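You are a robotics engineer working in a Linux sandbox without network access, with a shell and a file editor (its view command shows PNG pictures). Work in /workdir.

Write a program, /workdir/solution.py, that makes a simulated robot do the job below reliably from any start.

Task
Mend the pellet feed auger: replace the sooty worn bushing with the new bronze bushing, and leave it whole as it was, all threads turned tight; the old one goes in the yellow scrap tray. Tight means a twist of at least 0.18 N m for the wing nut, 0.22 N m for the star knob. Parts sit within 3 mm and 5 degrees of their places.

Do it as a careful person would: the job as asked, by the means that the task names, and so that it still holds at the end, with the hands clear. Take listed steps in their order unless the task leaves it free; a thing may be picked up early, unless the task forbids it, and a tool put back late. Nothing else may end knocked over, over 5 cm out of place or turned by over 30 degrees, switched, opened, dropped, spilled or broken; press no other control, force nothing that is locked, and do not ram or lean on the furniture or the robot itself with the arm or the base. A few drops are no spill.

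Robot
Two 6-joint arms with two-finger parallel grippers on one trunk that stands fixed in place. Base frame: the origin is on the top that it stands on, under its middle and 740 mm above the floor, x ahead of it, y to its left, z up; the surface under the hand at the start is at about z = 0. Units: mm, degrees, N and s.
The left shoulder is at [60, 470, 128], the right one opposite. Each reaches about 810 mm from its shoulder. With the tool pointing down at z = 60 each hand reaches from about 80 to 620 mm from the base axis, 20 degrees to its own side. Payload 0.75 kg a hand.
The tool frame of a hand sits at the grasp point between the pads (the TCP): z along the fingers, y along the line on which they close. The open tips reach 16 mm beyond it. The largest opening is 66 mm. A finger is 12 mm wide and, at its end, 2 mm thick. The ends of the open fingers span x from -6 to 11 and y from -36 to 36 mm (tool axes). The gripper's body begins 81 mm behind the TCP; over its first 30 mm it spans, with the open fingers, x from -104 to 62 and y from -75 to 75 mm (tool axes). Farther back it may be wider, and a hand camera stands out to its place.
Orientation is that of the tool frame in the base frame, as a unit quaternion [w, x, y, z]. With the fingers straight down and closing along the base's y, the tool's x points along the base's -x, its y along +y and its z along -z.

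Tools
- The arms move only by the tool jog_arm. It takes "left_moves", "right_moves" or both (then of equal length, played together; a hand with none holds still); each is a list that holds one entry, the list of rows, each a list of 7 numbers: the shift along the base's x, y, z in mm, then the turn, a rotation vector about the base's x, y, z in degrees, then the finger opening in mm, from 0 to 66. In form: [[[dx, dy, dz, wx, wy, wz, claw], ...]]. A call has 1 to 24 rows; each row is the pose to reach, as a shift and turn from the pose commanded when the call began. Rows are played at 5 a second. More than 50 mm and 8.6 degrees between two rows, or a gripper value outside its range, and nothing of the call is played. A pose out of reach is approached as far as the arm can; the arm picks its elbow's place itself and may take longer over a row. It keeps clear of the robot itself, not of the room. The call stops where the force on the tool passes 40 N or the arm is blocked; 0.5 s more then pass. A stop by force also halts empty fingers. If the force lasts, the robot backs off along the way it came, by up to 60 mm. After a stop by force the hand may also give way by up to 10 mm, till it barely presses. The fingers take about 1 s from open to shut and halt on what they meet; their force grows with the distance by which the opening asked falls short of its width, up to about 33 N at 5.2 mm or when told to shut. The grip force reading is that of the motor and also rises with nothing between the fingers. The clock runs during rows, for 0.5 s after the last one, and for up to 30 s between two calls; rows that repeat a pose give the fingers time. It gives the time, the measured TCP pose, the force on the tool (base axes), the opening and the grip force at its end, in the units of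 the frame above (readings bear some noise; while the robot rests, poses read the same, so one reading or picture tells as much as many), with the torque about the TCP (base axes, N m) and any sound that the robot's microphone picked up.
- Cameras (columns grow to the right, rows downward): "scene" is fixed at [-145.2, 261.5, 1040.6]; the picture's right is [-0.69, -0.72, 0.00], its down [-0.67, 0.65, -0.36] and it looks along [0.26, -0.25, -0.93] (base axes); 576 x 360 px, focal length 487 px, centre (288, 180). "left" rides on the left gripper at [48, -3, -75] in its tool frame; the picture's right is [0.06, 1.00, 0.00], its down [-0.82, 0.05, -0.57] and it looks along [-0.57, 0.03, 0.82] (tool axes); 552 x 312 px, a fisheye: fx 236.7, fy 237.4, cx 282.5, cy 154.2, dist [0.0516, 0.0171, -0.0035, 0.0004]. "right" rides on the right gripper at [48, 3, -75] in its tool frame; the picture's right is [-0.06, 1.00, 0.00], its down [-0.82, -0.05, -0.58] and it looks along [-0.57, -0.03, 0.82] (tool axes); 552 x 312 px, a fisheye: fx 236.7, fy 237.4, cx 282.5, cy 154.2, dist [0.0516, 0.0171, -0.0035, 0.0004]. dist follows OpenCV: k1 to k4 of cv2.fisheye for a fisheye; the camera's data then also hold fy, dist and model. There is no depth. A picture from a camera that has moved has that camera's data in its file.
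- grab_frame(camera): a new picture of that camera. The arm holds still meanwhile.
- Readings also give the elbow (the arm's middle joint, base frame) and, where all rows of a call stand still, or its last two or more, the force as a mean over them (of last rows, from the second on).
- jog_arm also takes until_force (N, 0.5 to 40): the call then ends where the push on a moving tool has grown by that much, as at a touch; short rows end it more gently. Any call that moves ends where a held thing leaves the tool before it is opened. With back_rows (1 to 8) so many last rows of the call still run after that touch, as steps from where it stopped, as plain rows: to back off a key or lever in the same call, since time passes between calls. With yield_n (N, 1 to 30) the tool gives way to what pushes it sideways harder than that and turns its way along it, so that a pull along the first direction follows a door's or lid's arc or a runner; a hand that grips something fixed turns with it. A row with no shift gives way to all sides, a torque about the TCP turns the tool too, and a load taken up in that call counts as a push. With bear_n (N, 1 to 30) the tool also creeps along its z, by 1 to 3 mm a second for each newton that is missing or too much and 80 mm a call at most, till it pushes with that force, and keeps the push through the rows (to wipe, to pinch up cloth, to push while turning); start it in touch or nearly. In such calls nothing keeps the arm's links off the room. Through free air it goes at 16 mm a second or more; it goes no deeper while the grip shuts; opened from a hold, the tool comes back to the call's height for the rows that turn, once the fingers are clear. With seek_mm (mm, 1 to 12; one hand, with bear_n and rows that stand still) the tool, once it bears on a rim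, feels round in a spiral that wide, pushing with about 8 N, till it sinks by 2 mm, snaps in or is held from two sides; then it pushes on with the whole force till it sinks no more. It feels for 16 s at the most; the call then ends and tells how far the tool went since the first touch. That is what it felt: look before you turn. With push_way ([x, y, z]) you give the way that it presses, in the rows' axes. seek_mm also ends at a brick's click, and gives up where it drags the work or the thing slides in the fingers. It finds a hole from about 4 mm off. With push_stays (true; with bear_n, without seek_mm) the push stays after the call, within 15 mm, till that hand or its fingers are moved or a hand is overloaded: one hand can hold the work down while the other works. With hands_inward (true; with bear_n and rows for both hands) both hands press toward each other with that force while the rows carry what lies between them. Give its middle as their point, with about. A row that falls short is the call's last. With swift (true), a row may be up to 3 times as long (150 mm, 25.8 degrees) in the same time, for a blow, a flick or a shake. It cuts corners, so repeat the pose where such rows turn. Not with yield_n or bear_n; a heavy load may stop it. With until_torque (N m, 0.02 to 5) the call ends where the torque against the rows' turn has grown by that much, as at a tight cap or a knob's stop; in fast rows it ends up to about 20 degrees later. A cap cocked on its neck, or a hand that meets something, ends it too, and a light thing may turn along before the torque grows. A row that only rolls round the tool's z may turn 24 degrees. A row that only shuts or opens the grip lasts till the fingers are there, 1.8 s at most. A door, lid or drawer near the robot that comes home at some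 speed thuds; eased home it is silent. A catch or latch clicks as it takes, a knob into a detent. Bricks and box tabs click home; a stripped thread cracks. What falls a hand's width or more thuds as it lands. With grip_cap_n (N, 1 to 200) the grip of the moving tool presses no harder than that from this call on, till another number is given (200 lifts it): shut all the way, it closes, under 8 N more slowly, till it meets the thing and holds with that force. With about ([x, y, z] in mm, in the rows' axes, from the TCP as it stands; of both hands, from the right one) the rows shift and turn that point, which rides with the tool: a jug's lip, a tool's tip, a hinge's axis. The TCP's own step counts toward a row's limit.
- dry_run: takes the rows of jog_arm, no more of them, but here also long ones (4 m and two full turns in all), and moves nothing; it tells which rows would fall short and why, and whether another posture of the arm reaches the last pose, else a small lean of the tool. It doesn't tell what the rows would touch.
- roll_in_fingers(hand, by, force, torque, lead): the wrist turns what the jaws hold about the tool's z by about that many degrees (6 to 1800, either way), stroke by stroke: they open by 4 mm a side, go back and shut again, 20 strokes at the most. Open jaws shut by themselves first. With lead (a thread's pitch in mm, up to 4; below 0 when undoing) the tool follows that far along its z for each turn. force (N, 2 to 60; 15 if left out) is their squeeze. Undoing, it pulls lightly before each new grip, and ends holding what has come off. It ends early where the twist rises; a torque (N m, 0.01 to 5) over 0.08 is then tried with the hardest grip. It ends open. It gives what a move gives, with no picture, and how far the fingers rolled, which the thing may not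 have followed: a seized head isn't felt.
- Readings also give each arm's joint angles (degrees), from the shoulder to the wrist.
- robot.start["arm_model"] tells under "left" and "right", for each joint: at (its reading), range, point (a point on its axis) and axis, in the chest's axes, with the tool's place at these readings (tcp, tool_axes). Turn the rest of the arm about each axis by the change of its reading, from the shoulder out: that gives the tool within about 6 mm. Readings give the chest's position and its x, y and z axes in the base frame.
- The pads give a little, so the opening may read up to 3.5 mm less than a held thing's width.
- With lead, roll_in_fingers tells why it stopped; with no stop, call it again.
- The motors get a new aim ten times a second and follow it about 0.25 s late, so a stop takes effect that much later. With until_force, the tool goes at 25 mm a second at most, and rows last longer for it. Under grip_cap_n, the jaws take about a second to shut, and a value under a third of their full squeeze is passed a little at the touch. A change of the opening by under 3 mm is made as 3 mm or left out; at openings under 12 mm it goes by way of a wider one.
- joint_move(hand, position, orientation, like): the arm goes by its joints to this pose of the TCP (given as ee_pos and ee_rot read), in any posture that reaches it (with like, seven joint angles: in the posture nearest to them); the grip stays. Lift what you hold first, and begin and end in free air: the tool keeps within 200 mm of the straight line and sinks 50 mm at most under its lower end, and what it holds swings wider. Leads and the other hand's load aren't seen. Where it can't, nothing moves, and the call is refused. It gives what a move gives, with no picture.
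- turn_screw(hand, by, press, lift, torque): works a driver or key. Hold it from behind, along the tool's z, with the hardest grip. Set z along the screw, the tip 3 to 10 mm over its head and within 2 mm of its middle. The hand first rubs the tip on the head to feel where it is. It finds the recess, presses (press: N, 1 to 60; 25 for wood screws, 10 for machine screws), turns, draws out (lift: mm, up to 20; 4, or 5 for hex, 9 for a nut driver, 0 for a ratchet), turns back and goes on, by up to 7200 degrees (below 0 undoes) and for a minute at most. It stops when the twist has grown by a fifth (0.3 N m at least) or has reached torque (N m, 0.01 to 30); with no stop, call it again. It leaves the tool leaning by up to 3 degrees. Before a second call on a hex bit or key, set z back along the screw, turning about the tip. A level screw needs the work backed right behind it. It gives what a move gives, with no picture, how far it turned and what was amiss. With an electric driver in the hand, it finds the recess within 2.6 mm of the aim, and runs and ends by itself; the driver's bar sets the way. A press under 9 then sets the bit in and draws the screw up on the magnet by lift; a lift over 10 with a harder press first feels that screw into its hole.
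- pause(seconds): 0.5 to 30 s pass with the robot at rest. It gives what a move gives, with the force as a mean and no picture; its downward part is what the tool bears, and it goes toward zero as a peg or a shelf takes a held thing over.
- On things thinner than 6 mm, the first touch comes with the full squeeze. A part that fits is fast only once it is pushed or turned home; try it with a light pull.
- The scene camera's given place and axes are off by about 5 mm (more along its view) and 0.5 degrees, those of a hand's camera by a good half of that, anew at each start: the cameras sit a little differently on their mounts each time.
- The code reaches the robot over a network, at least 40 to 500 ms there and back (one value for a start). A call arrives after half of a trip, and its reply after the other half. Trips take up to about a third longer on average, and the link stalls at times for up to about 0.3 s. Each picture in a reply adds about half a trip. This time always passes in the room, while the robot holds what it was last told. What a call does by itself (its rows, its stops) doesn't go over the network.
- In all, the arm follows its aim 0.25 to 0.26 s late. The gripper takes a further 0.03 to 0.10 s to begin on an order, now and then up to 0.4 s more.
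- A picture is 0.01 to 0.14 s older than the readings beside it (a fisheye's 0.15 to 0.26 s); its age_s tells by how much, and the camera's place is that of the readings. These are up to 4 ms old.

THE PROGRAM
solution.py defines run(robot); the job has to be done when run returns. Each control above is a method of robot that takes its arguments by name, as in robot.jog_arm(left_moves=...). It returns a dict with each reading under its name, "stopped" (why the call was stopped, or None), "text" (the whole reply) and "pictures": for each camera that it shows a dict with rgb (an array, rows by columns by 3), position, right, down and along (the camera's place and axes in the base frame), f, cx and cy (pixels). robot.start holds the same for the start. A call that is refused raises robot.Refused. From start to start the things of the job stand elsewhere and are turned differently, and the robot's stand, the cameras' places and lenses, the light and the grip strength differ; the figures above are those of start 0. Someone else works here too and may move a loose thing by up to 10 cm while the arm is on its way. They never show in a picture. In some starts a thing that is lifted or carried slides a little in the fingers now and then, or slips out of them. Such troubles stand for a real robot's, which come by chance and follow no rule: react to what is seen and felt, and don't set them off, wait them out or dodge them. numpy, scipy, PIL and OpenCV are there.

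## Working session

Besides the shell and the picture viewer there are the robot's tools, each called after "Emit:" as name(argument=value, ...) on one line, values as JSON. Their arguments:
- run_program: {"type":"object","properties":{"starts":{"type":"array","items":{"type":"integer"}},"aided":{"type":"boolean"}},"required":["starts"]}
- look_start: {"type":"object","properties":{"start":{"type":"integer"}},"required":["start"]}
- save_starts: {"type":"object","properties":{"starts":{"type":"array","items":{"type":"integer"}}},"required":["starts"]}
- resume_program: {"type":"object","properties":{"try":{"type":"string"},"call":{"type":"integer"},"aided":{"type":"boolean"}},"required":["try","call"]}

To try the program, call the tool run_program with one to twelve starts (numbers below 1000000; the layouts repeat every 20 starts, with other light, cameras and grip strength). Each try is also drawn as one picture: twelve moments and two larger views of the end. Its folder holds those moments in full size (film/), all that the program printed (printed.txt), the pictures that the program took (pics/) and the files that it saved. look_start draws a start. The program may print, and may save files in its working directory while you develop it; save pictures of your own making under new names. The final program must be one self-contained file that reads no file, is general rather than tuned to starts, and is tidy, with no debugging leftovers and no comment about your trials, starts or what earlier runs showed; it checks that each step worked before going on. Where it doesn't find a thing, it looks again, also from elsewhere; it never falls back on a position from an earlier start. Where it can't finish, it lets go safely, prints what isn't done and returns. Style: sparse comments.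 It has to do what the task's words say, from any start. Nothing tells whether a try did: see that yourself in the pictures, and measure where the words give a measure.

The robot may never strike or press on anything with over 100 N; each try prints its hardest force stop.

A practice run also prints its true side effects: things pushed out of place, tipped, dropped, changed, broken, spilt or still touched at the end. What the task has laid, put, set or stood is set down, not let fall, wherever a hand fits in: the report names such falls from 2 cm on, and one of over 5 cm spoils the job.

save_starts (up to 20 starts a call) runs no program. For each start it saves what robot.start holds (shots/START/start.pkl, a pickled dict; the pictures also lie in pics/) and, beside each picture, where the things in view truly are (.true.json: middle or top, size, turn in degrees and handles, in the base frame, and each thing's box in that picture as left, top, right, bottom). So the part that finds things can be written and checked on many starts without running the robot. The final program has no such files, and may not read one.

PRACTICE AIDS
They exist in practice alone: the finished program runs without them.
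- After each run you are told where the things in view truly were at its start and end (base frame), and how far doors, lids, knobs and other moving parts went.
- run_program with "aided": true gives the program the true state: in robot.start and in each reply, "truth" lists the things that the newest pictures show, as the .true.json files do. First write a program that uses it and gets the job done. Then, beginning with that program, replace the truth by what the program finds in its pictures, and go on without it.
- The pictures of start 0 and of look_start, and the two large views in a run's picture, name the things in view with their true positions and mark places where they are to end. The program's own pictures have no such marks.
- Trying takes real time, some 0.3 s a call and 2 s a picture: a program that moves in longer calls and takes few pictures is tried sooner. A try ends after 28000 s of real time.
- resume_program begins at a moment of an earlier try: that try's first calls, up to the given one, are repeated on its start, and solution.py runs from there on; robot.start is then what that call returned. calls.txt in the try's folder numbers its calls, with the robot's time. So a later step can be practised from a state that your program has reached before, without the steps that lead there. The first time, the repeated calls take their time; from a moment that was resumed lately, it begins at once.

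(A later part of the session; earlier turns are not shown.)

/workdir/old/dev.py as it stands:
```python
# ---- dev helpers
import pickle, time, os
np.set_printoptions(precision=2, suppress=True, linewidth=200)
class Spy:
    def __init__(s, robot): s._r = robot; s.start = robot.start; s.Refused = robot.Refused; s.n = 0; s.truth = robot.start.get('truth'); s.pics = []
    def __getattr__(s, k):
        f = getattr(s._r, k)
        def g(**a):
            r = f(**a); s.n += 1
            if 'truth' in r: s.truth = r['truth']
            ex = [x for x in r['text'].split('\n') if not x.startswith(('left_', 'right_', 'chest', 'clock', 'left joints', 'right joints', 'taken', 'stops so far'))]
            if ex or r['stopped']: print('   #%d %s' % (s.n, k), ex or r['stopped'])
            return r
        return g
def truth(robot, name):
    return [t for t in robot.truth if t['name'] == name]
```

```bash
cd /workdir && cat src/30_model.py src/65_bench.py
```

```text
def cloud(solids):
    return np.vstack([s.points() for s in solids])


class Kind:
    """How a part looks and is held: pinch is the pads' height over its foot, period the turn between like grips.

    For a part that has tipped over, fallen gives the pinch and width, sides the edges, rests the tilts and spins.
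    It counts as found where its likeness is above alike."""

    def __init__(self, edges, bulk, pinch, width, period, pitch=0.0, travel=0.0, fallen=None, sides=None, rests=(), alike=0.46):
        self.edges, self.bulk, self.points, self.alike = edges, bulk, cloud(bulk), alike
        self.low, self.high = self.points.min(0), self.points.max(0)
        self.pinch, self.width, self.period, self.pitch, self.travel = pinch, width, period, pitch, travel
        self.fallen, self.sides, self.rests = fallen or (pinch, width), sides or edges, [(0, 0), *rests]

    def shape(self, tilt):
        return self.sides if tilt > 30 else self.edges

    def grip(self, T):
        """The pinch, the width and the opening to come with, for the part at T."""
        pinch, width = self.fallen if tilt_of(T) > 30 else (self.pinch, self.width)
        return pinch, width, min(66.0, width + 20)

    def laid(self, tilt, spin=0.0):
        """Its pose on the table when tilted so far, with its pinch over the origin."""
        T = pose(rot(Y * tilt) @ rot(Z * spin))
        body = cloud([s for s in self.bulk if s.radius] or self.bulk)
        return nudge(T, np.r_[-self.grip(T)[0] * T[0, 2], 0, -carry(T, body)[:, 2].min(), 0, 0, 0])

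    def middle(self, T):
        return carry(T, Z * self.high[2] / 2)

    def floor(self, T):
        return carry(T, self.points)[:, 2].min()

    def holds(self, T, step, lean, along, cant, skew):
        """Poses of a hand, in the frame of the part at T, that leans so far ahead, cants sideways and is skew to it."""
        pinch, tilt, turns = self.grip(T)[0], tilt_of(T), np.arange(0, 360, step)
        if tilt < 30:
            lift = (abs(lean) / 15 if self.pitch else max(-lean, 0) / 11) + abs(cant) / 3
            point = pose(rot(X * cant), (along, 0, pinch + lift))
            hands = [T @ point @ hand_pose((0, 0, 0), turn + skew, lean) for turn in turns]
        else:
            point, lowest = carry(T, Z * pinch), max(self.floor(T), 0) + 5 + abs(lean) / 12
            point[2] = point[2] if point[2] > lowest + 3 else lowest
            yaws = yaw_of(T) + turns if tilt > 150 else heading(T[:3, 2]) + np.array([0, 180])
            hands = [hand_pose(point, yaw, lean) for yaw in yaws]
        return inv(T) @ np.array(hands) @ pose(p=-Z * PADS)

    def rough_holds(self, T):
        """For each heading: an opening, poses of a hand that gets the part at T between its fingers at all, and their costs."""
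        points, long = carry(T, self.points), self.high[0] > 33
        for turn in range(0, 360, 15):
            yaw = heading(T[:3, 0] if long or tilt_of(T) % 170 < 10 else T[:3, 2]) + turn
            width, hands, costs = np.ptp(points @ rot(Z * yaw)[:, 1]), [], []
            opening = min(66.0, round(width) + 18)
            for lean, cant, along in itertools.product(range(-48, 49, 12), range(-24, 25, 8), (0, 28, -28, 55, -55) if long else (0,)):
                hand = hand_pose(self.middle(T) + along * T[:3, 0], yaw, lean) @ pose(rot(X * cant)) @ pose(p=-Z * PADS)
                hand = raised(hand, max(points[:, 2].min(), 0) + 1.5 - carry(hand, fingertips(opening))[:, 2].min())
                if carry(hand, Z * 16)[2] + width / 2 * abs(hand[2, 1]) < points[:, 2].max() - 3:
                    hands.append(hand)
                    costs.append(abs(lean) / 20 + abs(cant) / 8 + abs(along) / 20 + width / 25 + 1.5 * (turn % 90 > 0))
            if hands and (width < 60 or long and width < 80):
                yield opening, np.array(hands), np.array(costs)


def fingertips(opening):
    return [(x, y * opening / 2, 16) for x in (-2, 7.7) for y in (-1, 1)]


PADS = 12.0  # how far beyond the TCP the pads pinch
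# The auger's frame: origin on the table under the shaft, x along the plate. Its chute may be on either side.
STUD = 55.0
STUD_THREAD, STUD_TOP, SHOULDER, SHAFT_THREAD, SHAFT_TOP = 116.0, 128.0, 136.0, 150.0, 164.0
HOUSING = [block(-85.4, 85.4, -60.3, 60.3, 0, 4), Solid(4, 80, radius=30.5, rims=()), block(-70, 70, -36, 36, 80, 94),
           block(-23.1, 23.1, -74.5, 74.5, 20, 61.3, plain=True), ring(10.4, 93, 94),
           *(ring(4.7, 4, 9.5, (70.2 * i, 45.2 * j)) for i in (-1, 1) for j in (-1, 1)),
           *(ring(6.85, 94, 106, (STUD * i, 0)) for i in (-1, 1)),
           *(Solid(106, STUD_TOP, (STUD * i, 0), 3, plain=True) for i in (-1, 1)),
           Solid(94, SHOULDER, radius=6, plain=True), Solid(SHOULDER, SHAFT_TOP, radius=4, plain=True)]
HOUSING_POINTS = cloud(HOUSING)
SEATED_PLATE = block(-70, 70, -20, 20, 106, 116)
TRAY = [ring(None, 0, 25, outline=rounded(64.5, 49.5, 8))]
TRAY_POINTS = cloud([block(-65, 65, -50, -45, 0, 25), block(-65, 65, 45, 50, 0, 25),
                     block(-65, -60, -50, 50, 0, 25), block(60, 65, -50, 50, 0, 25)])
TRAY_FLOOR = 4.0
MIDDLE = np.array([230.0, 0, 0])  # of the stretch that both hands reach
# The robot's post and its two bases, the walls at the table's right end and far side, and the clutter in its far left corner.
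FIXTURES = np.vstack([cloud([Solid(0, 30, radius=45), Solid(0, 150, radius=25)]),
                      *(Solid(0, z, (60, y), r).points(10) for y in (-470, 470) for z, r in ((30, 100), (170, 50))),
                      list(itertools.product(range(0, 620, 20), [-605], range(15, 500, 30))),
                      list(itertools.product([612], range(-600, 700, 20), range(15, 500, 30))),
                      list(itertools.product(range(440, 620, 20), (595, 640, 690), range(15, 200, 30)))])
# How each is spotted from afar: a colour, the level and half sizes of its patch, and the shape.
AUGER_MARK = "red", 113, (70, 20), HOUSING + [SEATED_PLATE]
TRAY_MARK = "yellow", 15, (65, 50), TRAY

ARC = np.radians(np.linspace(20, 170, 12))
WING = np.array([(7, 3.3), (14, 6.5), (17, 12.5), (16.5, 17.5), (14, 19.7), (9.5, 19.7), (7.3, 17.5), (6.7, 11)])
BUSHING = Kind([Solid(12, 24, radius=17, bore=6.4), Solid(0, 12, radius=10, bore=6.4, rims=(0,))],
               [Solid(12, 24, radius=17), Solid(0, 12, radius=10)], 19, 32, 15,
               fallen=(18, 32), rests=((60, 0), (90, 0), (180, 0)), alike=0.6)
PLATE = Kind([block(-70, 70, -20, 20, 0, 10), ring(6.8, 0, 10), *(ring(3.45, 0, 10, (STUD * i, 0)) for i in (-1, 1))],
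             [block(-70, 70, -20, 20, 0, 10)], 6.5, 39.5, 180, alike=0.6)
NUT = Kind([ring(7.04, 0, 11, bore=3.1),
            *(Wire(np.c_[i * (12 + 5.1 * np.cos(ARC)), 0 * ARC + 1.76 * j, 13.6 + 6.2 * np.sin(ARC)]) for i in (-1, 1) for j in (-1, 1))],
           [Solid(0, 11, radius=7), block(-17, 17, -2, 2, 4, 20)], 7.5, 12.5, 180, pitch=1.0, travel=6.3,
           fallen=(13.6, 32), rests=((90, 72), (90, 90), (90, 108), (117, 90)),
           sides=[Solid(0, 11, radius=7, bore=3.1), *(Fin(WING * (i, 1), 1.76) for i in (-1, 1))])
GEAR = Kind([ring(24, 0, 14, outline=lobed(24, 28, 3.6, 2), bore=4.3)], [Solid(0, 14, radius=28)], 7.5, 53.2, 15,
            fallen=(7, 53.2), sides=[Solid(0, 14, radius=24, outline=lobed(24, 28, 3.6, 2), bore=4.3)], rests=((90, 0),), alike=0.39)
KNOB = Kind([ring(14, 15, 28.5, outline=lobed(6, 16.85, 3.05, 10)), Solid(0, 15, radius=8, plain=True)],
            [Solid(16, 28.5, radius=16.5), Solid(0, 16, radius=8.5)], 20.5, 30, 60, pitch=1.25, travel=8.0,
            fallen=(21.7, 31), rests=((68, 30), (90, 30), (180, 0)),
            sides=[Solid(16.2, 28.5, radius=15, outline=lobed(6, 16.5, 3.6, 10)), Solid(0, 16.2, radius=8.6, bore=4, rims=(0,))])


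class Part:
    """One part. Its pose is in the auger's frame while it is on its pin, else in the base frame, or None if not known.

    Its gates are the heights at which it may catch on its way down the pin, each with the play that it has there."""

    def __init__(self, name, kind, seat, gates, colour=None, pinned=True):
        self.name, self.kind, self.seat, self.gates, self.colour = name, kind, upright(seat), gates, colour
        self.top = gates[0][0]
        self.pinned, self.pose, self.last_seen, self.sought = pinned, self.seat if pinned else None, None, []
        self.lifted_at, self.threaded, self.aloft, self.not_behind, self.balked = 0.0, False, False, [], []

    def height(self):
        """How far above its seat it is on its pin."""
        return self.pose[2, 3] - self.seat[2, 3]

    def put_on(self, height, yaw):
        self.pinned, self.pose = True, upright(self.seat[:3, 3] + Z * np.clip(height, 0, self.kind.travel), yaw)

    def tilt(self):
        """How it lies, or lay before it was lifted."""
        return self.lifted_at if self.pose is None else tilt_of(self.pose)

    def lose(self, T, slipped=False):
        self.pinned, self.threaded, self.pose, self.last_seen = False, False, None, T[:3, 3]
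        self.aloft, self.not_behind = slipped or T[2, 3] > 60, []


class Bench:
    """What is known of the things on the table, and the moving about and looking that keeps it true."""

    HOVER = 35.0
    ON_TABLE = 2, 2, 1.5, 0.01, 0.01, 6  # how far a fit may move a loose part
    REACHES = 7, 5, 4, 3, 2, 2  # how far it seeks the edges, round by round, in pixels

    def __init__(self, robot):
        self.robot, self.cal, self.table = robot, Calibration(), Table()
        self.arms = [Arm(robot, name, self.cal) for name in ("left", "right")]
        shaft = (SHAFT_TOP, 3.0), (SHAFT_THREAD, 2.4)
        self.old = Part("worn bushing", BUSHING, (0, 0, 82), shaft)
        self.new = Part("new bushing", BUSHING, (0, 0, 82), (*shaft, (SHOULDER, 0.5), (94, 0.5)), "bronze", pinned=False)
        self.plate = Part("retainer plate", PLATE, (0, 0, 106), (*shaft, (SHOULDER, 0.8), (STUD_TOP, 0.9), (STUD_THREAD, 1.0)), "red")
        self.nuts = [Part(f"{which} wing nut", NUT, (STUD * i, 0, STUD_THREAD), [(STUD_TOP, 0.7)])
                     for which, i in (("first", 1), ("second", -1))]
        self.gear = Part("drive gear", GEAR, (0, 0, SHOULDER), [(SHAFT_TOP, 0.9), (SHAFT_THREAD, 0.4)])
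        self.knob = Part("star knob", KNOB, (0, 0, SHAFT_THREAD), [(SHAFT_TOP, 0.7)])
        self.parts = [self.old, self.new, self.plate, *self.nuts, self.gear, self.knob]
        self.tray, self.kept, self.scene_shift = None, None, np.zeros(3)

    @property
    def arm(self):
        """The arm that works on the auger."""
        return self.arms[0]

    def where(self, part):
        return self.cal.auger() @ part.pose if part.pinned else part.pose

    def holder(self, part):
        return next((arm for arm in self.arms if arm.load is part), None)

    def lying(self, *without):
        """The parts that are in no hand and whose place is known."""
        return [p for p in self.parts if p not in without and p.pose is not None]

    def things(self, *without):
        """Points on the auger, the tray and the parts."""
        points = [carry(self.cal.auger(), HOUSING_POINTS), *(carry(self.where(p), p.kind.points) for p in self.lying(*without))]
        return np.vstack(points + ([] if self.tray is None else [carry(self.tray, TRAY_POINTS)]))

    def planner(self, arm, *without):
        return Planner(arm, np.vstack([self.things(*without), self.table.obstacles]))

    def hiders(self, arm, *without):
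        """What may hide edges, as (solids, pose)."""
        solids = [(p.kind.bulk, self.where(p)) for p in self.lying(*without)]
        return solids + ([(arm.load.kind.bulk, arm.tool @ arm.grasp)] if arm.load else [])

    def check_load(self, arm):
        if arm.has_lost():
            part, arm.load = arm.load, None
            part.lose(arm.tool @ arm.grasp, slipped=True)
            raise Trouble(f"the {part.name} slipped out of the fingers")

    def go(self, arm, goal, claw=66.0):
        """Takes the hand through free air to a true pose, or to joint angles; a hand that holds something stays shut."""
        claw = None if arm.load else claw
        q = goal if np.ndim(goal) == 1 else arm.reach(goal, spare=0.4)
        for _ in range(0 if q is None else 2):
            if arm.adrift:
                arm.resync()
            for leg in self.planner(arm).route(q, max(arm.opening, claw or 0)):
                reply = arm.travel(leg, claw)
                self.check_load(arm)
                if reply["stopped"]:
                    break
            if np.abs(arm.q - q).max() < 2.5:
                return
            arm.adrift = True
        arm.shunned.append(goal if q is None else arm.tool_at(q))
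        raise Trouble("the arm finds no way to a pose")

    def home(self, arm):
        if np.abs(arm.q - Arm.HOME).max() > 3:
            self.go(arm, Arm.HOME)

    def use(self, arm):
        """Clears the other arm away, and calibrates this one before its first work."""
        self.home(self.arms[arm is self.arm])
        if not arm.calibrated and not self.calibrate(arm):
            raise Trouble(f"the {arm.name} hand cannot make out the auger")

    def glance(self, arm, target, distance, floor, turn=0.0, slant=15.0):
        """Takes the hand, no lower than floor, to where its camera looks down on the target; tells whether it can."""
        hands, costs = [], []
        for lean in (20, 5, 35, -10, -25, -40):
            for aside in (0, 25, -25, 55, -55, 90, -90):
                hand = hand_pose((0, 0, 0), heading(target - arm.shoulder) + arm.side * (turn + aside), lean)
                hand[:3, 3] = target - carry(hand, arm.lens[:3, 3] + rot(-Y * 18) @ Z * distance)
                hands.append(raised(hand, max(0, floor - hand[2, 3])))
                costs.append(abs(lean - slant) / 25 + abs(aside) / 60)
        found = self.planner(arm).cheapest(np.array(hands), costs, (66.0, 0, False))
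        if found:
            self.go(arm, hands[found[0][1]])
        return bool(found)

    def see_auger(self, arm, wide=False):
        view, to_auger = arm.look(), inv(self.cal.auger())
        plated = self.plate.pinned and self.plate.pose[2, 3] < self.plate.seat[2, 3] + 3
        shape = HOUSING + [SEATED_PLATE] * int(plated)
        others = [(solids, to_auger @ T) for solids, T in self.hiders(arm, self.plate if plated else None)]
        if wide and arm.opening > 60:
            arm.fit_fingers(view)
        view.fits = arm.fit_auger(view, shape, others, wide)
        return view

    def calibrate(self, arm):
        """Looks at the auger from several sides; tells whether it is there."""
        good = 0
        for n, turn in enumerate((60, 0, -60, 120, 20, -100, 80)):
            if self.glance(arm, self.cal.auger()[:3, 3] + Z * 100, *((215, 225) if good else (275, 290)), turn):
                good += self.see_auger(arm, wide=True).fits
            if good >= 4 or (n >= 2 and not good):
                break
        arm.calibrated = good >= 2
        return arm.calibrated

    def scene(self):
        for arm in self.arms:
            self.home(arm)
        view = View(self.robot.grab_frame(camera="scene")["pictures"]["scene"])
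        view.pose = pose(p=self.scene_shift) @ view.read
        return view

    def overview(self, arm):
        """Pictures of the table from high above."""
        self.home(self.arms[arm is self.arm])
        return [self.see_auger(arm) if arm.calibrated else arm.look()
                for x, y in ((230, -140), (180, 60), (330, 60), (180, 300), (330, 420))
                if self.glance(arm, np.array([x, y * arm.side, 0.0]), 420, 305)]

    def sweeps(self, near, views=None):
        """Ever wider looks for something, each a list of views."""
        if views:
            yield views
        arm = next((arm for arm in self.arms if arm.load), self.arm)
        if near is not None:
            self.use(arm)
            for turn in (0, 80):
                yield [arm.look()] if self.glance(arm, near * (1, 1, 0), 330, 200, turn) else []
        yield [self.scene(), *self.overview(arm)]
        self.use(self.arms[arm is self.arm])
        yield self.overview(self.arms[arm is self.arm])

    def find_auger(self, views):
        """Tries the likeliest places of the auger until a hand's camera bears one out."""
        found = [(score, T, view) for view in views for score, T in self.table.spot(view, *AUGER_MARK) if score > 0.2]
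        for _, T, view in sorted(found, key=lambda place: -place[0])[:3]:
            self.cal.suppose(T)
            self.table.assume_full(T[:3, 3])
            self.arms.sort(key=lambda arm: norm(arm.shoulder - T[:3, 3]))
            self.home(self.arms[1])
            if self.calibrate(self.arm):
                self.scene_shift += (self.cal.auger()[:3, 3] - T[:3, 3]) * (view.k is None)
                return True
        self.table = Table()
        return False

    def find_tray(self, views=None):
        for views in self.sweeps(None if views else self.tray[:3, 3], views):
            found = [(score + 0.1 * (view.k is not None), T) for view in views
                     for score, T in self.table.spot(view, *TRAY_MARK) if score > 0.25]
            if found:
                self.tray = max(found, key=lambda place: place[0])[1]
                return
        raise Trouble("the yellow tray is not to be found")

    def see_tray(self, arm):
        """Corrects the tray's place from just above it, or seeks it if it has gone."""
        view = arm.look()
        T, share = fit_part(view, TRAY, slide_into_place([view], TRAY, self.tray, square(16, 1))[0], np.diag(np.square([6, 6, 2, 0.3, 0.3, 4])),
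                            (9, 7, 5, 4, 3, 2, 2), self.hiders(arm), step=3)
        if share < 0.55:
            self.find_tray()
            raise Trouble("the tray is not where it was")
        self.tray = upright(T[:3, 3] * (1, 1, 0), yaw_of(T))

    def survey(self):
        scene = self.scene()
        if not (self.arm.calibrated or self.find_auger([scene, View(self.robot.start["pictures"]["scene"])])
                or any(self.find_auger(self.overview(arm)) for arm in list(self.arms))):
            raise Trouble("the auger is not to be found")
        scene.pose = pose(p=self.scene_shift) @ scene.read
        views = [scene, *self.overview(self.arm)]
        self.find_tray(views)
        self.table.chart(views, self.cal.auger()[:3, 3], self.things())
        if not self.search(self.new, views):
            raise Trouble("the new bushing is not to be found")
        self.table.chart(views, self.cal.auger()[:3, 3], self.things())

    def match(self, view, shape, guesses, spread, camera=None, others=(), reaches=REACHES):
        """Fits the edges from each guess; gives the best pose and its share of edges met."""
        fits = [fit_part(view, shape, guess, np.diag(np.square(spread)), reaches, others, camera) for guess in guesses]
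        return max(fits, key=lambda fit: fit[1])

    def see_part(self, arm, part, guesses=None):
        """Corrects the part's pose from a close look; tells whether it is there."""
        view, shape = self.see_auger(arm) if part.pinned else arm.look(), part.kind.shape(part.tilt())
        turns = {NUT: range(-75, 91, 15), KNOB: range(-24, 25, 12), GEAR: (-5, 0, 5)}.get(part.kind, (0,))
        guesses = [rolled(T, turn) for T in guesses or [self.where(part)] for turn in (turns if part.tilt() < 30 else (0,))]
        others = [(HOUSING, self.cal.auger()), *self.hiders(arm, part)]
        if not part.pinned:
            guesses = [raised(T, max(0, -part.kind.floor(T))) for T in guesses]
            guesses += [slide_into_place([view], shape, T, square(13, 1))[0] for T in guesses]
        T, share = self.match(view, shape, guesses, [0.7, 0.7, 2, 0.3, 0.3, 6] if part.pinned else self.ON_TABLE, others=others)
        if part.kind is PLATE and not part.pinned and 0.4 < share < 0.9:
            # Its long edges fit also where it has been moved along them.
            T, share = self.match(view, shape, [T @ pose(p=X * x) for x in range(-102, 103, 6)], self.ON_TABLE, others=others)
        if share < 0.55:
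            return False
        local = inv(self.cal.auger()) @ T
        part.pose = upright((*part.seat[:2, 3], local[2, 3]), yaw_of(local)) if part.pinned else T
        return True

    def see_load(self, arm, view=None):
        """Finds how the part sits in the fingers, also where it has slid or swung in them."""
        view, part = view or arm.look(), arm.load
        self.check_load(arm)
        shape, spread = part.kind.shape(part.tilt()), [1.5, 0.3, 1.5, 0.7, 0.8, 5 if part.kind is NUT else 2]
        guesses, pads = [rolled(arm.grasp, turn) for turn in ((0, -12, 12, -24, 24) if shape is NUT.edges else (0,))], pose(p=Z * PADS)
        T, share = self.match(view, shape, guesses, spread, arm.mount())
        fair = 0.85 if part.kind in (PLATE, GEAR) else 0.7
        for enough, gain, reaches, *slips in ((0.9, 0.1, (3, 2, 2), range(-2, 3), (0,), (0,)), (fair, 0.08, self.REACHES, (-4, 0, 4), (0, 4), (0,)),
                                              (0.7, 0.2, self.REACHES, (-4, 0, 4), (0, 4), (-8, 8, -16, 16))):
            if share < enough:
                slid = [pads @ pose(rot(Y * tip), (x, 0, z)) @ inv(pads) @ guess for guess in guesses for x, z, tip in itertools.product(*slips)]
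                other = self.match(view, shape, slid, spread, arm.mount(), reaches=reaches)
                T, share = other if other[1] > share + gain else (T, share)
        if share > 0.55:
            arm.grasp = T
        return view

    def blobs(self, part, views, obstacles):
        """Where, within the hands' reach, the views show something that may be the part; the likeliest first."""
        def likelihood(score, p):
            near = self.cal.auger()[:3, 3] if part.last_seen is None else part.last_seen
            in_vain = sum(norm(p - place) < 25 for place in part.sought)
            return score * 0.3 ** in_vain * (0.3 + self.table.bareness(p)) / (1 + (norm((p - near)[:2]) / 200) ** 2)

        points, high = np.vstack([self.things(part), obstacles]), part.kind.high
        found = self.table.blobs(views, points, part.colour, high[:2] if part.kind is PLATE else high[[0, 0]])
        found.sort(key=lambda blob: -likelihood(blob[0], blob[1][:3, 3]))
        vacant = self.vacant(part)
        return [T for _, T in found if T[0, 3] > 10 and vacant(T[:3, 3]) and min(norm(T[:3, 3] - arm.shoulder) for arm in self.arms) < 640]

    def vacant(self, part, level=0.0):
        """A function that tells whether the other things leave a place on this level to the part."""
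        points = np.vstack([self.things(part), FIXTURES])
        tree = KDTree(points[np.abs(points[:, 2] - level - 25) < 20, :2])
        return lambda p: tree.query(p[..., :2])[0] > 6.5

    def recognise(self, part, views, T, leaning=False):
        """The pose around T at which the views show the part best, and how well they do; it may also lean on something."""
        kind, shifts, others = part.kind, square(36, 1.5), [(HOUSING, self.cal.auger()), *self.hiders(self.arm, part)]
        shifts, best = shifts[self.vacant(part, T[2, 3])(T[:2, 3] + shifts)], (None, 0.0)
        rests = kind.rests + [(tilt, spin) for tilt in (33, 55) for spin in range(0, kind.period, 45) if leaning]

        def fitted(view, guess, spread, reaches):
            return fit_part(view, kind.sides, guess, np.diag(np.square(spread)), reaches, others)[0]

        for tilt, alike in itertools.groupby(rests if len(shifts) else (), key=lambda rest: rest[0]):
            yaws = range(0, 360, 15) if tilt % 180 else range(0, kind.period, 5 if kind is GEAR else 15)
            found = [slide_into_place(views, kind.sides, rolled(T, yaw) @ kind.laid(*rest), shifts) for rest in alike for yaw in yaws]
            for guess, _ in sorted(found, key=lambda place: -place[1])[:3]:
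                for spread, doubt in [(self.ON_TABLE, 0.05 * ((tilt, 0) not in kind.rests and tilt < 60)), ((1, 1, 1, 5, 5, 5), 0.05)][:1 + leaning]:
                    for view in views * 2:
                        guess = fitted(view, guess, spread, (5, 3, 2))
                    score = np.mean([likeness(view, kind.sides, fitted(view, guess, [0.3] * 3 + [1] * 3, (2, 2)), others) for view in views])
                    doubt += 0.04 * max(0, abs(kind.floor(guess) - T[2, 3]) - 3)
                    best = max(best, (guess, score - doubt), key=lambda fit: fit[1])
        # On bare table little else can look like it.
        return best[0], best[1] * (1 + 0.35 * self.table.bareness(T[:3, 3]))

    def inspect(self, part, blob):
        """Looks closely at something on the table, from above and aslant; tells whether the looks show the part."""
        def look(T, *way):
            return [arm.look()] if any(self.glance(arm, T[:3, 3] + Z * 10, distance, 80, *way) for distance in (150, 210)) else []

        for arm in sorted(self.arms, key=lambda arm: norm(blob[:3, 3] - arm.shoulder) > 560):
            if arm.load or norm(blob[:3, 3] - arm.shoulder) > 760:
                continue
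            self.use(arm)
            views = look(blob)
            if views:
                T, score = self.recognise(part, views, blob)
                if score > 0.3:
                    blob = upright(part.kind.middle(T) * (1, 1, 0))
                    T, score = self.recognise(part, views + look(blob, 70, -10), blob, leaning=True)
                part.pose = T if score > part.kind.alike else None
                return part.pose is not None
        return False

    def on_pin(self, part):
        """Looks from two sides whether a part that is lost is on its pin."""
        kind = part.kind
        heights = (0, kind.travel) if kind.pitch else (0, *(gate - part.seat[2, 3] for gate, _ in part.gates[1:]))
        for turn in (45, -35):
            if self.glance(self.arm, carry(self.cal.auger() @ part.seat, Z * 20), 160, SHAFT_TOP + 55, turn):
                part.pinned, part.pose = True, part.seat
                if self.see_part(self.arm, part, [raised(self.where(part), height) for height in heights]):
                    if kind.pitch:
                        part.put_on(kind.travel if part.height() > kind.travel - 3.5 else part.height(), yaw_of(part.pose))
                    return True
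                part.pinned, part.pose = False, None
        return False

    def on_auger(self, part):
        """Looks whether a part that has slipped lies or leans on top of the auger."""
        for x in sorted((-50, 0, 50), key=lambda x: abs(x - part.seat[0, 3])):
            tile = self.cal.auger() @ upright((x, 0, STUD_THREAD if self.plate.pinned else 94))
            views = [self.see_auger(self.arm) for turn in (-50, 30, 110) if self.glance(self.arm, tile[:3, 3], 170, SHAFT_TOP + 55, turn)]
            T, score = self.recognise(part, views, tile, leaning=True) if len(views) > 1 else (None, 0)
            if score > part.kind.alike:
                part.pose = T
                return True
        return False

    def on_table(self, part, views):
        for views in filter(None, self.sweeps(part.last_seen, views)):
            wide = len(views) > 1 or part.last_seen is None
            # Close to an obstacle the part may have been charted as a piece of it.
            for obstacles, count in ((self.table.obstacles, 3), (FIXTURES, 2))[:1 + wide]:
                blobs = [T for T in self.blobs(part, views, obstacles) if wide or norm((T[:3, 3] - part.last_seen)[:2]) < 200]
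                for blob in blobs[:count]:
                    part.sought.append(blob[:3, 3])
                    if self.inspect(part, blob):
                        part.sought.pop()
                        return True
        return False

    def search(self, part, views=None):
        """Looks for a part whose place is not known; tells whether it is known now."""
        if part.pose is not None or self.holder(part):
            return True
        if part.aloft:
            self.use(self.arm)
        return part.aloft and (self.on_pin(part) or self.on_auger(part)) or self.on_table(part, views)
```

```bash
cd /workdir && d=runs/067_start2032; sed -n '1,3p' $d/calls.txt | cut -c1-300; awk 'NR>=560 && NR<=760' $d/calls.txt | cut -c1-170 | head -210; ls $d/pics | wc -l
```

```text
1 1.2 s joint_move
2 4.7 s jog_arm
3 5.9 s joint_move
560 1303.9 s jog_arm
561 1306.1 s jog_arm
562 1311.8 s jog_arm
563 1316.5 s jog_arm
564 1318.9 s jog_arm
565 1321.4 s jog_arm
566 1323.0 s jog_arm
567 1324.8 s jog_arm
568 1332.7 s jog_arm
569 1334.7 s jog_arm
570 1336.3 s jog_arm
571 1337.8 s pause
572 1338.3 s grab_frame
573 1342.0 s jog_arm
574 1346.8 s jog_arm
575 1351.6 s jog_arm
576 1353.1 s pause
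577 1353.6 s grab_frame
578 1362.2 s jog_arm
579 1363.6 s jog_arm
580 1365.1 s pause
581 1365.6 s grab_frame
582 1371.4 s jog_arm
583 1372.9 s pause
584 1373.4 s grab_frame
585 1379.1 s jog_arm
586 1383.2 s jog_arm
587 1384.8 s jog_arm
588 1386.3 s pause
589 1386.8 s grab_frame
590 1390.0 s jog_arm
591 1394.3 s jog_arm
592 1396.5 s jog_arm
593 1398.0 s pause
594 1398.6 s grab_frame
595 1402.8 s jog_arm
596 1404.3 s pause
597 1404.9 s grab_frame
598 1436.5 s jog_arm
599 1438.0 s pause
600 1438.5 s grab_frame
601 1440.8 s jog_arm
602 1442.0 s jog_arm
603 1444.1 s jog_arm
604 1445.9 s jog_arm
605 1447.5 s jog_arm
606 1451.6 s jog_arm
607 1457.4 s jog_arm
608 1459.6 s jog_arm
609 1461.2 s pause
610 1461.7 s grab_frame
611 1465.3 s jog_arm
612 1469.9 s jog_arm
613 1473.5 s jog_arm
614 1474.9 s jog_arm
615 1476.4 s pause
616 1477.0 s grab_frame
617 1481.2 s jog_arm
618 1483.8 s jog_arm
619 1486.1 s jog_arm
620 1487.6 s pause
621 1488.1 s grab_frame
622 1520.5 s jog_arm
623 1522.0 s pause
624 1522.5 s grab_frame
625 1524.8 s jog_arm
626 1526.0 s jog_arm
627 1527.2 s jog_arm
628 1528.5 s jog_arm
629 1529.7 s jog_arm
630 1531.3 s jog_arm
631 1533.5 s jog_arm
632 1535.3 s jog_arm
633 1536.5 s joint_move
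634 1540.4 s jog_arm
635 1543.2 s jog_arm
636 1548.2 s jog_arm
637 1549.8 s jog_arm
638 1551.3 s pause
639 1551.8 s grab_frame
640 1554.7 s jog_arm
641 1558.8 s jog_arm
642 1560.2 s jog_arm
643 1561.7 s pause
644 1562.2 s grab_frame
645 1564.9 s jog_arm
646 1566.5 s pause
647 1567.0 s grab_frame
648 1571.1 s jog_arm
649 1572.6 s pause
650 1573.0 s grab_frame
651 1576.3 s jog_arm
652 1577.8 s pause
653 1578.3 s grab_frame
654 1590.7 s jog_arm
655 1592.1 s pause
656 1592.7 s grab_frame
657 1596.4 s jog_arm
658 1597.9 s pause
659 1598.4 s grab_frame
660 1601.6 s jog_arm
661 1605.1 s jog_arm
662 1606.5 s jog_arm
663 1608.0 s pause
664 1608.5 s grab_frame
665 1621.2 s jog_arm
666 1622.8 s pause
667 1623.3 s grab_frame
668 1626.7 s jog_arm
669 1628.2 s pause
670 1628.8 s grab_frame
671 1632.3 s jog_arm
672 1633.8 s pause
673 1634.3 s grab_frame
674 1644.6 s jog_arm
675 1648.3 s jog_arm
676 1649.7 s jog_arm
677 1651.2 s pause
678 1651.7 s grab_frame
679 1654.9 s jog_arm
680 1659.7 s jog_arm
681 1663.3 s jog_arm
682 1664.8 s pause
683 1665.3 s grab_frame
684 1669.6 s jog_arm
685 1671.1 s pause
686 1671.6 s grab_frame
687 1705.4 s jog_arm
688 1712.0 s jog_arm
689 1715.3 s jog_arm
690 1717.1 s jog_arm
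691 1718.3 s jog_arm
692 1719.5 s jog_arm
693 1720.7 s jog_arm
694 1721.9 s jog_arm
695 1723.3 s jog_arm
696 1724.8 s jog_arm
697 1726.0 s joint_move
698 1729.1 s jog_arm
699 1731.1 s jog_arm
700 1732.6 s pause
701 1733.1 s grab_frame
702 1736.6 s jog_arm
703 1741.2 s jog_arm
704 1744.8 s jog_arm
705 1746.3 s pause
706 1746.8 s grab_frame
707 1751.2 s jog_arm
708 1752.8 s pause
709 1753.2 s grab_frame
710 1787.7 s jog_arm
711 1806.1 s jog_arm
712 1810.5 s jog_arm
713 1812.5 s jog_arm
714 1814.3 s jog_arm
715 1815.6 s jog_arm
716 1816.8 s jog_arm
717 1818.0 s jog_arm
718 1819.3 s jog_arm
719 1820.9 s jog_arm
720 1822.9 s jog_arm
721 1828.2 s jog_arm
722 1833.9 s jog_arm
723 1836.1 s jog_arm
724 1838.5 s jog_arm
725 1840.1 s jog_arm
726 1841.9 s jog_arm
727 1844.0 s jog_arm
728 1848.8 s jog_arm
729 1850.3 s pause
730 1850.8 s grab_frame
731 1856.4 s jog_arm
732 1857.8 s jog_arm
733 1859.3 s pause
734 1859.8 s grab_frame
735 1866.0 s jog_arm
736 1867.5 s pause
737 1868.0 s grab_frame
738 1877.1 s jog_arm
739 1881.1 s jog_arm
740 1882.7 s jog_arm
741 1884.6 s jog_arm
742 1885.8 s jog_arm
743 1887.2 s jog_arm
744 1889.2 s jog_arm
745 1894.1 s jog_arm
746 1899.4 s jog_arm
747 1901.8 s jog_arm
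748 1904.1 s jog_arm
749 1905.7 s jog_arm
750 1907.6 s jog_arm
751 1910.8 s jog_arm
752 1913.0 s jog_arm
753 1914.6 s pause
754 1915.1 s grab_frame
755 1918.8 s jog_arm
756 1923.5 s jog_arm
757 1927.1 s jog_arm
758 1928.5 s jog_arm
759 1930.1 s pause
760 1930.6 s grab_frame
570
```

```bash
cd /workdir && cat src/50_plan.py; cat t5.py | head -60; cat cfg.py | head -80
```

```text
Places = collections.namedtuple("Places", "costs poses rise")
HAND_BOXES = [((-104, -75, -135), (62, 75, -81)), ((20, -25, -100), (66, 25, -62)), ((-55, -55, -245), (55, 55, -135))]
HAND_CORNERS = np.array([(x, y, high[2]) for low, high in HAND_BOXES for x in (low[0], high[0]) for y in (low[1], high[1])])
KNUCKLES = [(-10, -30, -40), (-10, 30, -40)]
STROKE_OPEN = 45.0
SWEEP = np.array([1, 1, 1, 0.5, 0.5, 0.2])  # how much each joint moves the hand


def outside(P, low, high):
    return np.maximum(np.subtract(low, P), P - high).max(1)


def clearance(tool, opening, points, kind=None, grasp=None):
    """How far the hand, and what it holds, stays from the points and the hand's body from the table."""
    near = points[np.abs(points - tool[:3, 3] + 110 * tool[:3, 2]).max(1) < 200]
    room = carry(tool, HAND_CORNERS)[:, 2].min() - 8
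    if len(near):
        P = carry(inv(tool), near)
        x, y, back = P[:, 0], np.abs(P[:, 1]) - opening / 2, 16 - P[:, 2]
        fingers = np.max([-2 - 0.365 * back - x, x - 7.7 - 0.2 * back, -y, y - 2.1 - 0.43 * back, -back, back - 97], 0)
        room = min(room, fingers.min(), *(outside(P, *box).min() - 5 for box in HAND_BOXES))
        if kind is not None:
            room = min(room, outside(carry(inv(grasp), P), kind.low, kind.high).min())
    return room


def forearm_clearance(arm, q, points):
    tall = points[points[:, 2] > 110]
    elbow, wrist = arm.chain.links(q)[2][[2, 4]]
    t = np.clip((tall - wrist) @ (elbow - wrist) / norm(elbow - wrist) ** 2, 0, 1)
    return np.linalg.norm(tall - wrist - t[:, None] * (elbow - wrist), axis=1).min(initial=500) - 45


def hop(lean, share):
    """How far the open hand rises on its way back, so that it passes over the part, also with the lower finger."""
    return 18 + 0.3 * abs(lean) * np.sin(np.pi * share)


def lean_of(tool):
    return 180 - tilt_of(tool)


class Planner:
    """Rates poses and ways of one arm among obstacle points."""

    def __init__(self, arm, points):
        self.arm, self.points, self.known = arm, points, {}
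        # There is some leeway, at a cost, for a hold that is already taken and where no other is found.
        self.lenient = arm.lenient or arm.load is not None

    def strains(self, tools, opening, rise, strokes):
        """What it costs the arm to work at each of these poses and rise from it, or inf; strokes turn half a round from there."""
        arm, (spare, dip) = self.arm, (0.4, 5) if self.lenient else (0.0, 1)
        q = arm.postures(tools)
        strain = np.maximum(arm.strain(q), arm.strain(arm.postures(raised(tools, rise))))
        from_base = np.maximum(np.abs(carry_all(tools, KNUCKLES) - arm.shoulder * (1, 1, 0)) - Z * 80, 0)
        strain = np.maximum(strain, (185 - np.linalg.norm(from_base, axis=2).min(1)) / 32)
        tips = carry_all(tools, fingertips(opening))
        fine = (strain <= 1 + spare) & (tips[..., 2].min(1) > -dip) & (carry_all(tools, HAND_CORNERS)[..., 2].min(1) > 8.5)
        costs = strain + 2 * np.maximum(strain - 0.7, 0) + 8 * np.maximum(strain - 0.9, 0) + 3 * (strain > 1) + np.abs(q[:, 5]) / 600
        if strokes:
            lean = np.degrees(np.arccos(np.clip(-tools[:, 2, 2], -1, 1)))
            fine &= (np.abs(q[:, 5] + 180 * arm.chain.sense) < arm.LIMITS[5, 1]) & (lean < 27 + 20 * spare)
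            costs += (np.maximum(lean - 12, 0) / 7) ** 2
        return np.where(fine, costs, np.inf)

    def crowding(self, tool, opening, rise, strokes):
        """What the things around such a pose add to its cost."""
        if any(norm(d[:3]) < 45 and norm(d[3:]) < 25 for d in (gap(raised(tool, rise), T) for T in self.arm.shunned)):
            return np.inf
        poses = [(tool, opening - 18), *((raised(tool, dz), opening) for dz in np.linspace(0, rise, 4))]
        if strokes:
            poses += [(rolled(tool, roll), STROKE_OPEN) for roll in (0, 180)]
            for t in np.linspace(0, 1, 13):
                poses += [(rolled(tool, 180 * t), opening - 20), (raised(rolled(tool, 180 * t), hop(lean_of(tool), t)), STROKE_OPEN)]
        room = min(12, forearm_clearance(self.arm, self.arm.postures(tool[None])[0], self.points))
        for T, gape in poses:
            room = min(room, clearance(T, gape, self.points))
            if room < (-1.5 if self.lenient else 0.5):
                return np.inf
        return 1.5 * (1 - room / 12) + max(0, 3 - room) + 3 * (room < 0.5)

    def cheapest(self, tools, extras, work, bound=np.inf, count=1, most=400):
        """So many of the poses, as (cost, index), that cost least and less than bound; work is (opening, rise, strokes)."""
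        least, found = extras + self.strains(tools, *work), []
        for i in np.argsort(least)[:most]:
            if least[i] >= bound:
                break
            key = (np.round(tools[i, :3] * (100, 100, 100, 1)).astype(int).tobytes(), work)
                self.known[key] = self.crowding(tools[i], *work)
            if least[i] + self.known[key] < bound:
                found = sorted([*found, (least[i] + self.known[key], i)])[:count]
                bound = found[-1][0] if len(found) == count else bound
        return found

    def placing(self, kind, grasp, opening, places, bound=np.inf):
        """The cheapest of the places for a part held so, as (cost, pose); the pose is None if there is none."""
        costs, poses, rise = places
        if len(poses) and tilt_of(poses[0]) % 179 > 1:
            # A tilted part is spun about its axis till the fingers close level.
            poses = np.vstack([rolled(poses, turn - yaw_of(inv(grasp))) for turn in (0, 180)])
            costs = np.tile(costs, 2)
        strokes = kind.pitch > 0 and bool((poses[:, 2, 3] > 100).any())
        for cost, i in self.cheapest(poses @ inv(grasp), costs, (opening, rise, strokes), bound) if len(poses) else ():
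            return cost, poses[i]
        return np.inf, None

    def hold(self, kind, source, rise, places, strokes=False, step=15):
        """The cheapest hold on a part at source with which it also gets to one of the places, or None."""
        if not len(places.poses):
            return None
        best, opening = (np.inf, None), kind.grip(source)[2]
        slant = abs(tilt_of(source) - tilt_of(places.poses[0])) / 2
        leans = range(-52, 53, 4) if slant > 10 else range(-42, 43, 6)
        alongs, cants = ((0, 15, -15, 30, -30), (0, 6, -6)) if kind is PLATE else ((0,), (0,))
        skews = (0, 15, -15) if kind is NUT and not strokes and tilt_of(source) < 30 else (0,)
        ways = [(abs(abs(lean) - slant) / 9 + 0.4 * (lean < 0) + np.abs(rest) @ (1 / 10, 1 / 3, 1 / 5), lean, *rest)
                for lean, *rest in itertools.product(leans, alongs, cants, skews)]
        for base, *way in sorted(ways):
            if base >= best[0]:
                break
            holds = kind.holds(source, step if strokes or kind.period == 15 else kind.period, *way)
            for first, i in self.cheapest(source @ holds, base, (opening, rise, strokes), best[0], 4):
                second, _ = self.placing(kind, inv(holds[i]), opening, places, best[0] - first)
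                best = min(best, (first + second, holds[i]), key=lambda option: option[0])
        if best[1] is None and step > 5 and (strokes or kind is BUSHING):
            return self.hold(kind, source, rise, places, strokes, 5)
        return best[1]

    def place_for_load(self, places):
        arm = self.arm
        return self.placing(arm.load.kind, arm.grasp, min(66.0, round(arm.opening) + 20), places)[1]

    def room_at(self, q, opening):
        arm = self.arm
        tool, kind = arm.tool_at(q), arm.load and arm.load.kind
        lowest = carry(tool @ arm.grasp, kind.points)[:, 2].min() if kind else tool[2, 3] - 16
        return min(lowest, clearance(tool, opening, self.points, kind, arm.grasp), forearm_clearance(arm, q, self.points))

    def ascent(self, q, opening):
        """Joint poses, with their heights, that lead up from q, sidestepping where the arm or the room asks for it."""
        arm, way = self.arm, []
        while True:
            tool = arm.tool_at(q)
            way.append((tool[2, 3], q))
            inward = (arm.shoulder - tool[:3, 3] + 200 * tool[:3, 2]) * (1, 1, 0)
            best = -np.inf, None
            for step, turn in [(0, 0), *((step, turn) for step in (18, 36) for turn in (0, 60, -60, 120, -120, 180))]:
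                if tool[2, 3] > 340 or best[0] > 20 - step / 6:
                    break
                new = arm.reach(pose(tool[:3, :3], tool[:3, 3] + rot(Z * turn) @ inward / norm(inward) * step + Z * 40),
                                spare=max(0, arm.strain(q) - 1) + 0.2)
                if new is not None:
                    new[5] = q[5] + wrap(new[5] - q[5])
                    best = max(best, (min(21, self.room_at(new, opening)) - step / 6, new), key=lambda option: option[0])
            q = best[1]
            if q is None:
                return way

    def rooms(self, way, opening, ends):
        """The room at small steps along a way of joint poses, save where it is just leaving or nearing a cramped end."""
        for a, b in zip(way, way[1:]):
            for q in np.linspace(a, b, 2 + int((np.abs(b - a) * SWEEP).max() / 1.2)):
                room, p = self.room_at(q, opening), self.arm.tool_at(q)[:3, 3]
                yield room if all(room < least + norm(p - end) / 10 - 2 for end, least in ends) else np.inf

    def detour(self, goal, opening, ends, margin):
        """Legs that lead to the goal by two poses picked from a scatter around the way's ends, or None."""
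        def free(*way):
            return all(room >= margin for room in self.rooms(way, opening, ends))

        def handy(q):
            tool = self.arm.tool_at(q)
            return lean_of(tool) < 50 and (np.abs(tool[:3, 3]) < (500, 560, 400)).all() and self.room_at(q, opening) > margin + 12

        start, scatter = self.arm.q, CHANCE.normal(size=(400, 6)) * (22, 10, 22, 15, 20, 25)
        firsts, lasts = ([q for q in np.clip([Arm.HOME, *(end + scatter)], *Arm.LIMITS.T) if handy(q) and free(end, q)] for end in (start, goal))
        ways = sorted(([start, a, b, goal] for a in firsts for b in lasts), key=lambda way: np.linalg.norm(np.diff(way, axis=0) * SWEEP, axis=1).sum())
        return next(([[q] for q in way[1:]] for way in ways[:100] + ways[100::1 + len(ways) // 300] if free(*way[1:3])), None)

    def route(self, goal, opening):
        """Legs, each a list of joint poses, that lead to the goal over everything in between; none if there is no way."""
        start, wanted = self.arm.q, 20
        ends = [(self.arm.tool_at(q)[:3, 3], self.room_at(q, opening)) for q in (start, goal)]
        best = min(self.rooms([start, goal], opening, ends)), [[goal]]
        ascents = [] if best[0] >= wanted else [self.ascent(q, opening) for q in (start, goal)]
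        for height, via in [*((height, []) for height in range(130, 371, 40)), (250, [Arm.HOME]), (370, [Arm.HOME])]:
            if best[0] >= wanted:
                break
            up, down = ([q for i, (z, q) in enumerate(way) if not i or z < height + 20] for way in ascents)
            room = min(self.rooms(up + via + down[::-1], opening, ends))
            if room > best[0] + 1:
                best = room, [leg for leg in (up[1:], via, down[-1:], down[-2::-1]) if leg]
        for margin in (11, 5, 1):
            legs = best[1] if best[0] >= margin else self.detour(goal, opening, ends, margin)
            if legs:
                return legs
        # The way out of a cramped pose, or into it, need not be roomier than that pose.
        return best[1] if best[0] > min(room for _, room in ends) - (7 if self.lenient else 3) else []


from lib import *
import re
def surveyed(run):
    d=glob.glob(f'runs/{run}*')[0];job=ck(run,'ck_0');L=load(run);tr=open(d+'/trace.txt').read()
    idx=[int(i) for i in re.search(r'blobs new bushing \[([^\]]*)\]',tr).group(1).split(',')]
    e=L[idx[-1]];job.cal.x[:3]=*e['auger'][:2,3],yaw_of(e['auger'])
    m=re.search(r'tray \[([^\]]*)\] y(\S+)',tr);job.tray=upright([float(v) for v in m.group(1).split()],float(m.group(2)))
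    views=[anyview(L[i]) for i in idx];job.arms.sort(key=lambda a:norm(a.shoulder-job.cal.auger()[:3,3]))
    job.table=Table();job.table.chart(views,job.cal.auger()[:3,3],job.things())
    th={t['name']:t for e in L[::-1] for t in e['truth'] or []}
    off=np.r_[job.cal.x[:2]-th['retainer plate']['centre'][:2],0]
    job.new.pose=upright(np.r_[th['new bronze bushing']['centre'][:2],0]+off)
    return job,views,th,off
if __name__=='__main__':
  ims=[]
  for n in range(80,100):
    job,views,th,off=surveyed('03%d_start%d'%(5+(n>89),n));P=job.table.obstacles;marks=[]
    if 'leaflet' in th:
        t=th['leaflet'];T=upright(np.r_[t['centre'][:2],0]+off,t['yaw'])
        S=carry(T,[(x,y,265*(1-abs(y)/96.5)) for x in np.linspace(-210,210,36) for y in np.linspace(-96.5,96.5,17)]);S=S[S[:,0]<t['centre'][0]+60]
        from scipy.spatial import cKDTree
        H=np.zeros(job.table.bare.shape,np.float32);np.maximum.at(H,job.table.index(P),P[:,2]);H=cv2.dilate(H,np.ones((3,3),np.uint8))
        out=S[(H[job.table.index(S)]<S[:,2])&(S[:,2]>30)&(S[:,0]<630)];d=cKDTree(P).query(out)[0] if len(out) else np.zeros(1)
        near=S[(np.linalg.norm(S[:,:2]-job.cal.x[:2],axis=1)<norm(T[:2,3]-job.cal.x[:2]))&(S[:,2]>100)&(S[:,2]<230)]
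        print(n,'outside',len(out),'worst %.0f'%d.max(),out[d.argmax()].round() if len(out) else '','surplus near %.0f'%np.median(H[job.table.index(near)]-near[:,2]),len(P))
        marks=carry(T,[(x,y,0) for x in (-210,210) for y in (-96,96)])
    ims.append(cv2.resize(showmap(job,marks),None,fx=.4,fy=.4,interpolation=cv2.INTER_AREA));cv2.putText(ims[-1],str(n),(150,195),0,.5,(255,255,255))
    pickle.dump((job.table.bare,P),open(f'/tmp/map{n}.pkl','wb'))
  mont(ims,'/tmp/a.png',4,1)
CFG=dict(tries=6)
```

```bash
cd /workdir && ./build.sh dev.py >/dev/null 2>&1; cmp solution.py old/solution_066.py && echo "solution unchanged"; cat build.sh; cat lib.py | head -60; ls runs/065_start1212 | head -40; nproc
```

```text
#!/bin/bash
cd /workdir; cat src/*.py "$@" > solution.py; python3 -m py_compile solution.py && wc -l solution.py
import glob,pickle,json,sys
exec(''.join(open(f).read() for f in sorted(glob.glob('/workdir/src/*.py'))))
from mont import mont
np.set_printoptions(precision=2, suppress=True, linewidth=200)
def logview(e):
    v=View.__new__(View);v.rgb=e['rgb'];v.height,v.width=v.rgb.shape[:2];v.f=e['f'];v.c=e['c'];v.k=e['k'];v.pose=v.read=e['pose'];v.tool=e['tool'];v.opening=e['op']
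    v.lab=cv2.GaussianBlur(cv2.cvtColor(v.rgb.astype(np.float32)/255,cv2.COLOR_RGB2LAB),(0,0),0.6);v.mask_fingers(inv(v.tool)@v.pose,v.opening);v.known=np.zeros_like(v.masked);return v
def load(run): return pickle.load(open(glob.glob(f'/workdir/runs/{run}*/log.pkl')[0],'rb'))
def ortho(v,T,half,px=400):
    g=(np.arange(px)+.5)/px*2*half-half;P=np.stack([*np.meshgrid(g,-g),np.zeros((px,px))],-1)
    return v.sample(v.pixels(carry(T,P)),v.rgb)[:,:,::-1].copy()
def plot(series,w=600,h=220,title=''):
    im=np.full((h,w,3),255,np.uint8);xs=np.concatenate([s[0] for s in series]);ys=np.concatenate([s[1] for s in series])
    x0,x1,y0,y1=xs.min(),xs.max()+1e-9,ys.min(),ys.max()+1e-9
    f=lambda x,y:(int(45+(x-x0)/(x1-x0)*(w-55)),int(h-18-(y-y0)/(y1-y0)*(h-28)))
    for y in np.linspace(y0,y1,5): cv2.line(im,f(x0,y),f(x1,y),(220,220,220));cv2.putText(im,'%.2f'%y,(0,f(x0,y)[1]+4),0,.38,(0,0,0))
    for x in np.linspace(x0,x1,5): cv2.line(im,f(x,y0),f(x,y1),(220,220,220));cv2.putText(im,'%.1f'%x,(f(x,y0)[0]-18,h-4),0,.38,(0,0,0))
    for s,c in zip(series,[(200,0,0),(0,0,255),(0,160,0),(160,0,160),(0,160,160)]):
        p=[f(x,y) for x,y in zip(s[0],s[1])]
        for a in p: cv2.circle(im,a,2,c,-1)
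        if len(s)>2: cv2.polylines(im,[np.array(p)],False,c)
    cv2.putText(im,title,(50,20),0,.5,(0,0,0));return im
def scenes():
    out=[]
    for f in sorted(glob.glob('/workdir/runs/*/scene.pkl')):
        pic,th,qs,start=pickle.load(open(f,'rb'));out.append((f.split('/')[-2].split('start')[1],pic,th,qs,start))
    return out
def allscenes():
    out=[(n,View(p),th) for n,p,th,qs,st in scenes()]
    for n in range(20):
        st=pickle.load(open(f'/workdir/shots/{n}/start.pkl','rb'));th={}
        for f in glob.glob(f'/workdir/shots/{n}/pics/*.true.json'):
            j=json.load(open(f))
            for t in (j if isinstance(j,list) else j.get('things',j)): th[t['name']]=t
        out.append((str(n),View(st['pictures']['scene']),th))
    return out
def anyview(e):
    if e['tool'] is not None: return logview(e)
    v=View.__new__(View);v.rgb=e['rgb'];v.height,v.width=v.rgb.shape[:2];v.f=e['f'];v.c=e['c'];v.k=e['k'];v.pose=v.read=e['pose']
    v.lab=cv2.GaussianBlur(cv2.cvtColor(v.rgb.astype(np.float32)/255,cv2.COLOR_RGB2LAB),(0,0),0.6);v.masked=v.known=np.zeros((v.height,v.width),bool);return v
class FakeRobot:
    class Refused(Exception): pass
class _Unpk(pickle.Unpickler):
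    def persistent_load(s, k): return FakeRobot() if k == 'ROBOT' else globals()[k]
    def find_class(s, m, n): return globals()[n] if n in globals() and 'numpy' not in m else super().find_class(m, n)
def ck(run, name):
    return _Unpk(open(glob.glob(f'/workdir/runs/{run}*/{name}.pkl')[0], 'rb')).load()[0].up()
def up(job):
    for a in job.arms:
        a.width=getattr(a,'width',0.);a.lenient=getattr(a,'lenient',False);c=a.chain;tool,axes,points=c.links(np.zeros(6));c.sense=np.sign(axes[0,2]);c.bones=points[2]-points[1],norm(points[4]-points[2]),norm(tool[:3,3]-points[4])
    for p in job.parts: p.lifted_at=getattr(p,'lifted_at',0.);p.aloft=getattr(p,'aloft',False);p.threaded=getattr(p,'threaded',False);p.sought=getattr(p,'sought',[]);p.not_behind=getattr(p,'not_behind',[]);p.balked=getattr(p,'balked',[])
    job.kept=getattr(job,'kept',None)
    return job
Job.up=up
def overlay(v, shape, T, camera=None, zoom=3, box=None, colour=(0,255,0)):
    cam = inv(T) @ (v.pose if camera is None else camera)
    P,_=seen_edges(v,shape,cam,(),1.5);uv=v.pixels(P,cam)
    c=np.median(uv,0).astype(int);r=box or int(np.abs(uv-c).max()+15)
    im=cv2.copyMakeBorder(v.rgb[:,:,::-1],r+300,r+300,r+300,r+300,0)[c[1]+300:c[1]+300+2*r,c[0]+300:c[0]+300+2*r]
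    z=zoom if box else 330/(2*r)
calls.txt
ck_0.pkl
ck_1.pkl
ck_10.pkl
ck_11.pkl
ck_12.pkl
ck_13.pkl
ck_2.pkl
ck_3.pkl
ck_4.pkl
ck_5.pkl
ck_6.pkl
ck_7.pkl
ck_8.pkl
ck_9.pkl
film
film.png
log.pkl
mis_196.pkl
moves.pkl
pics
printed.txt
solution.py
trace.txt
2cmp: EOF on ‘old/solution_066.py’ after byte 112188, line 2178
```

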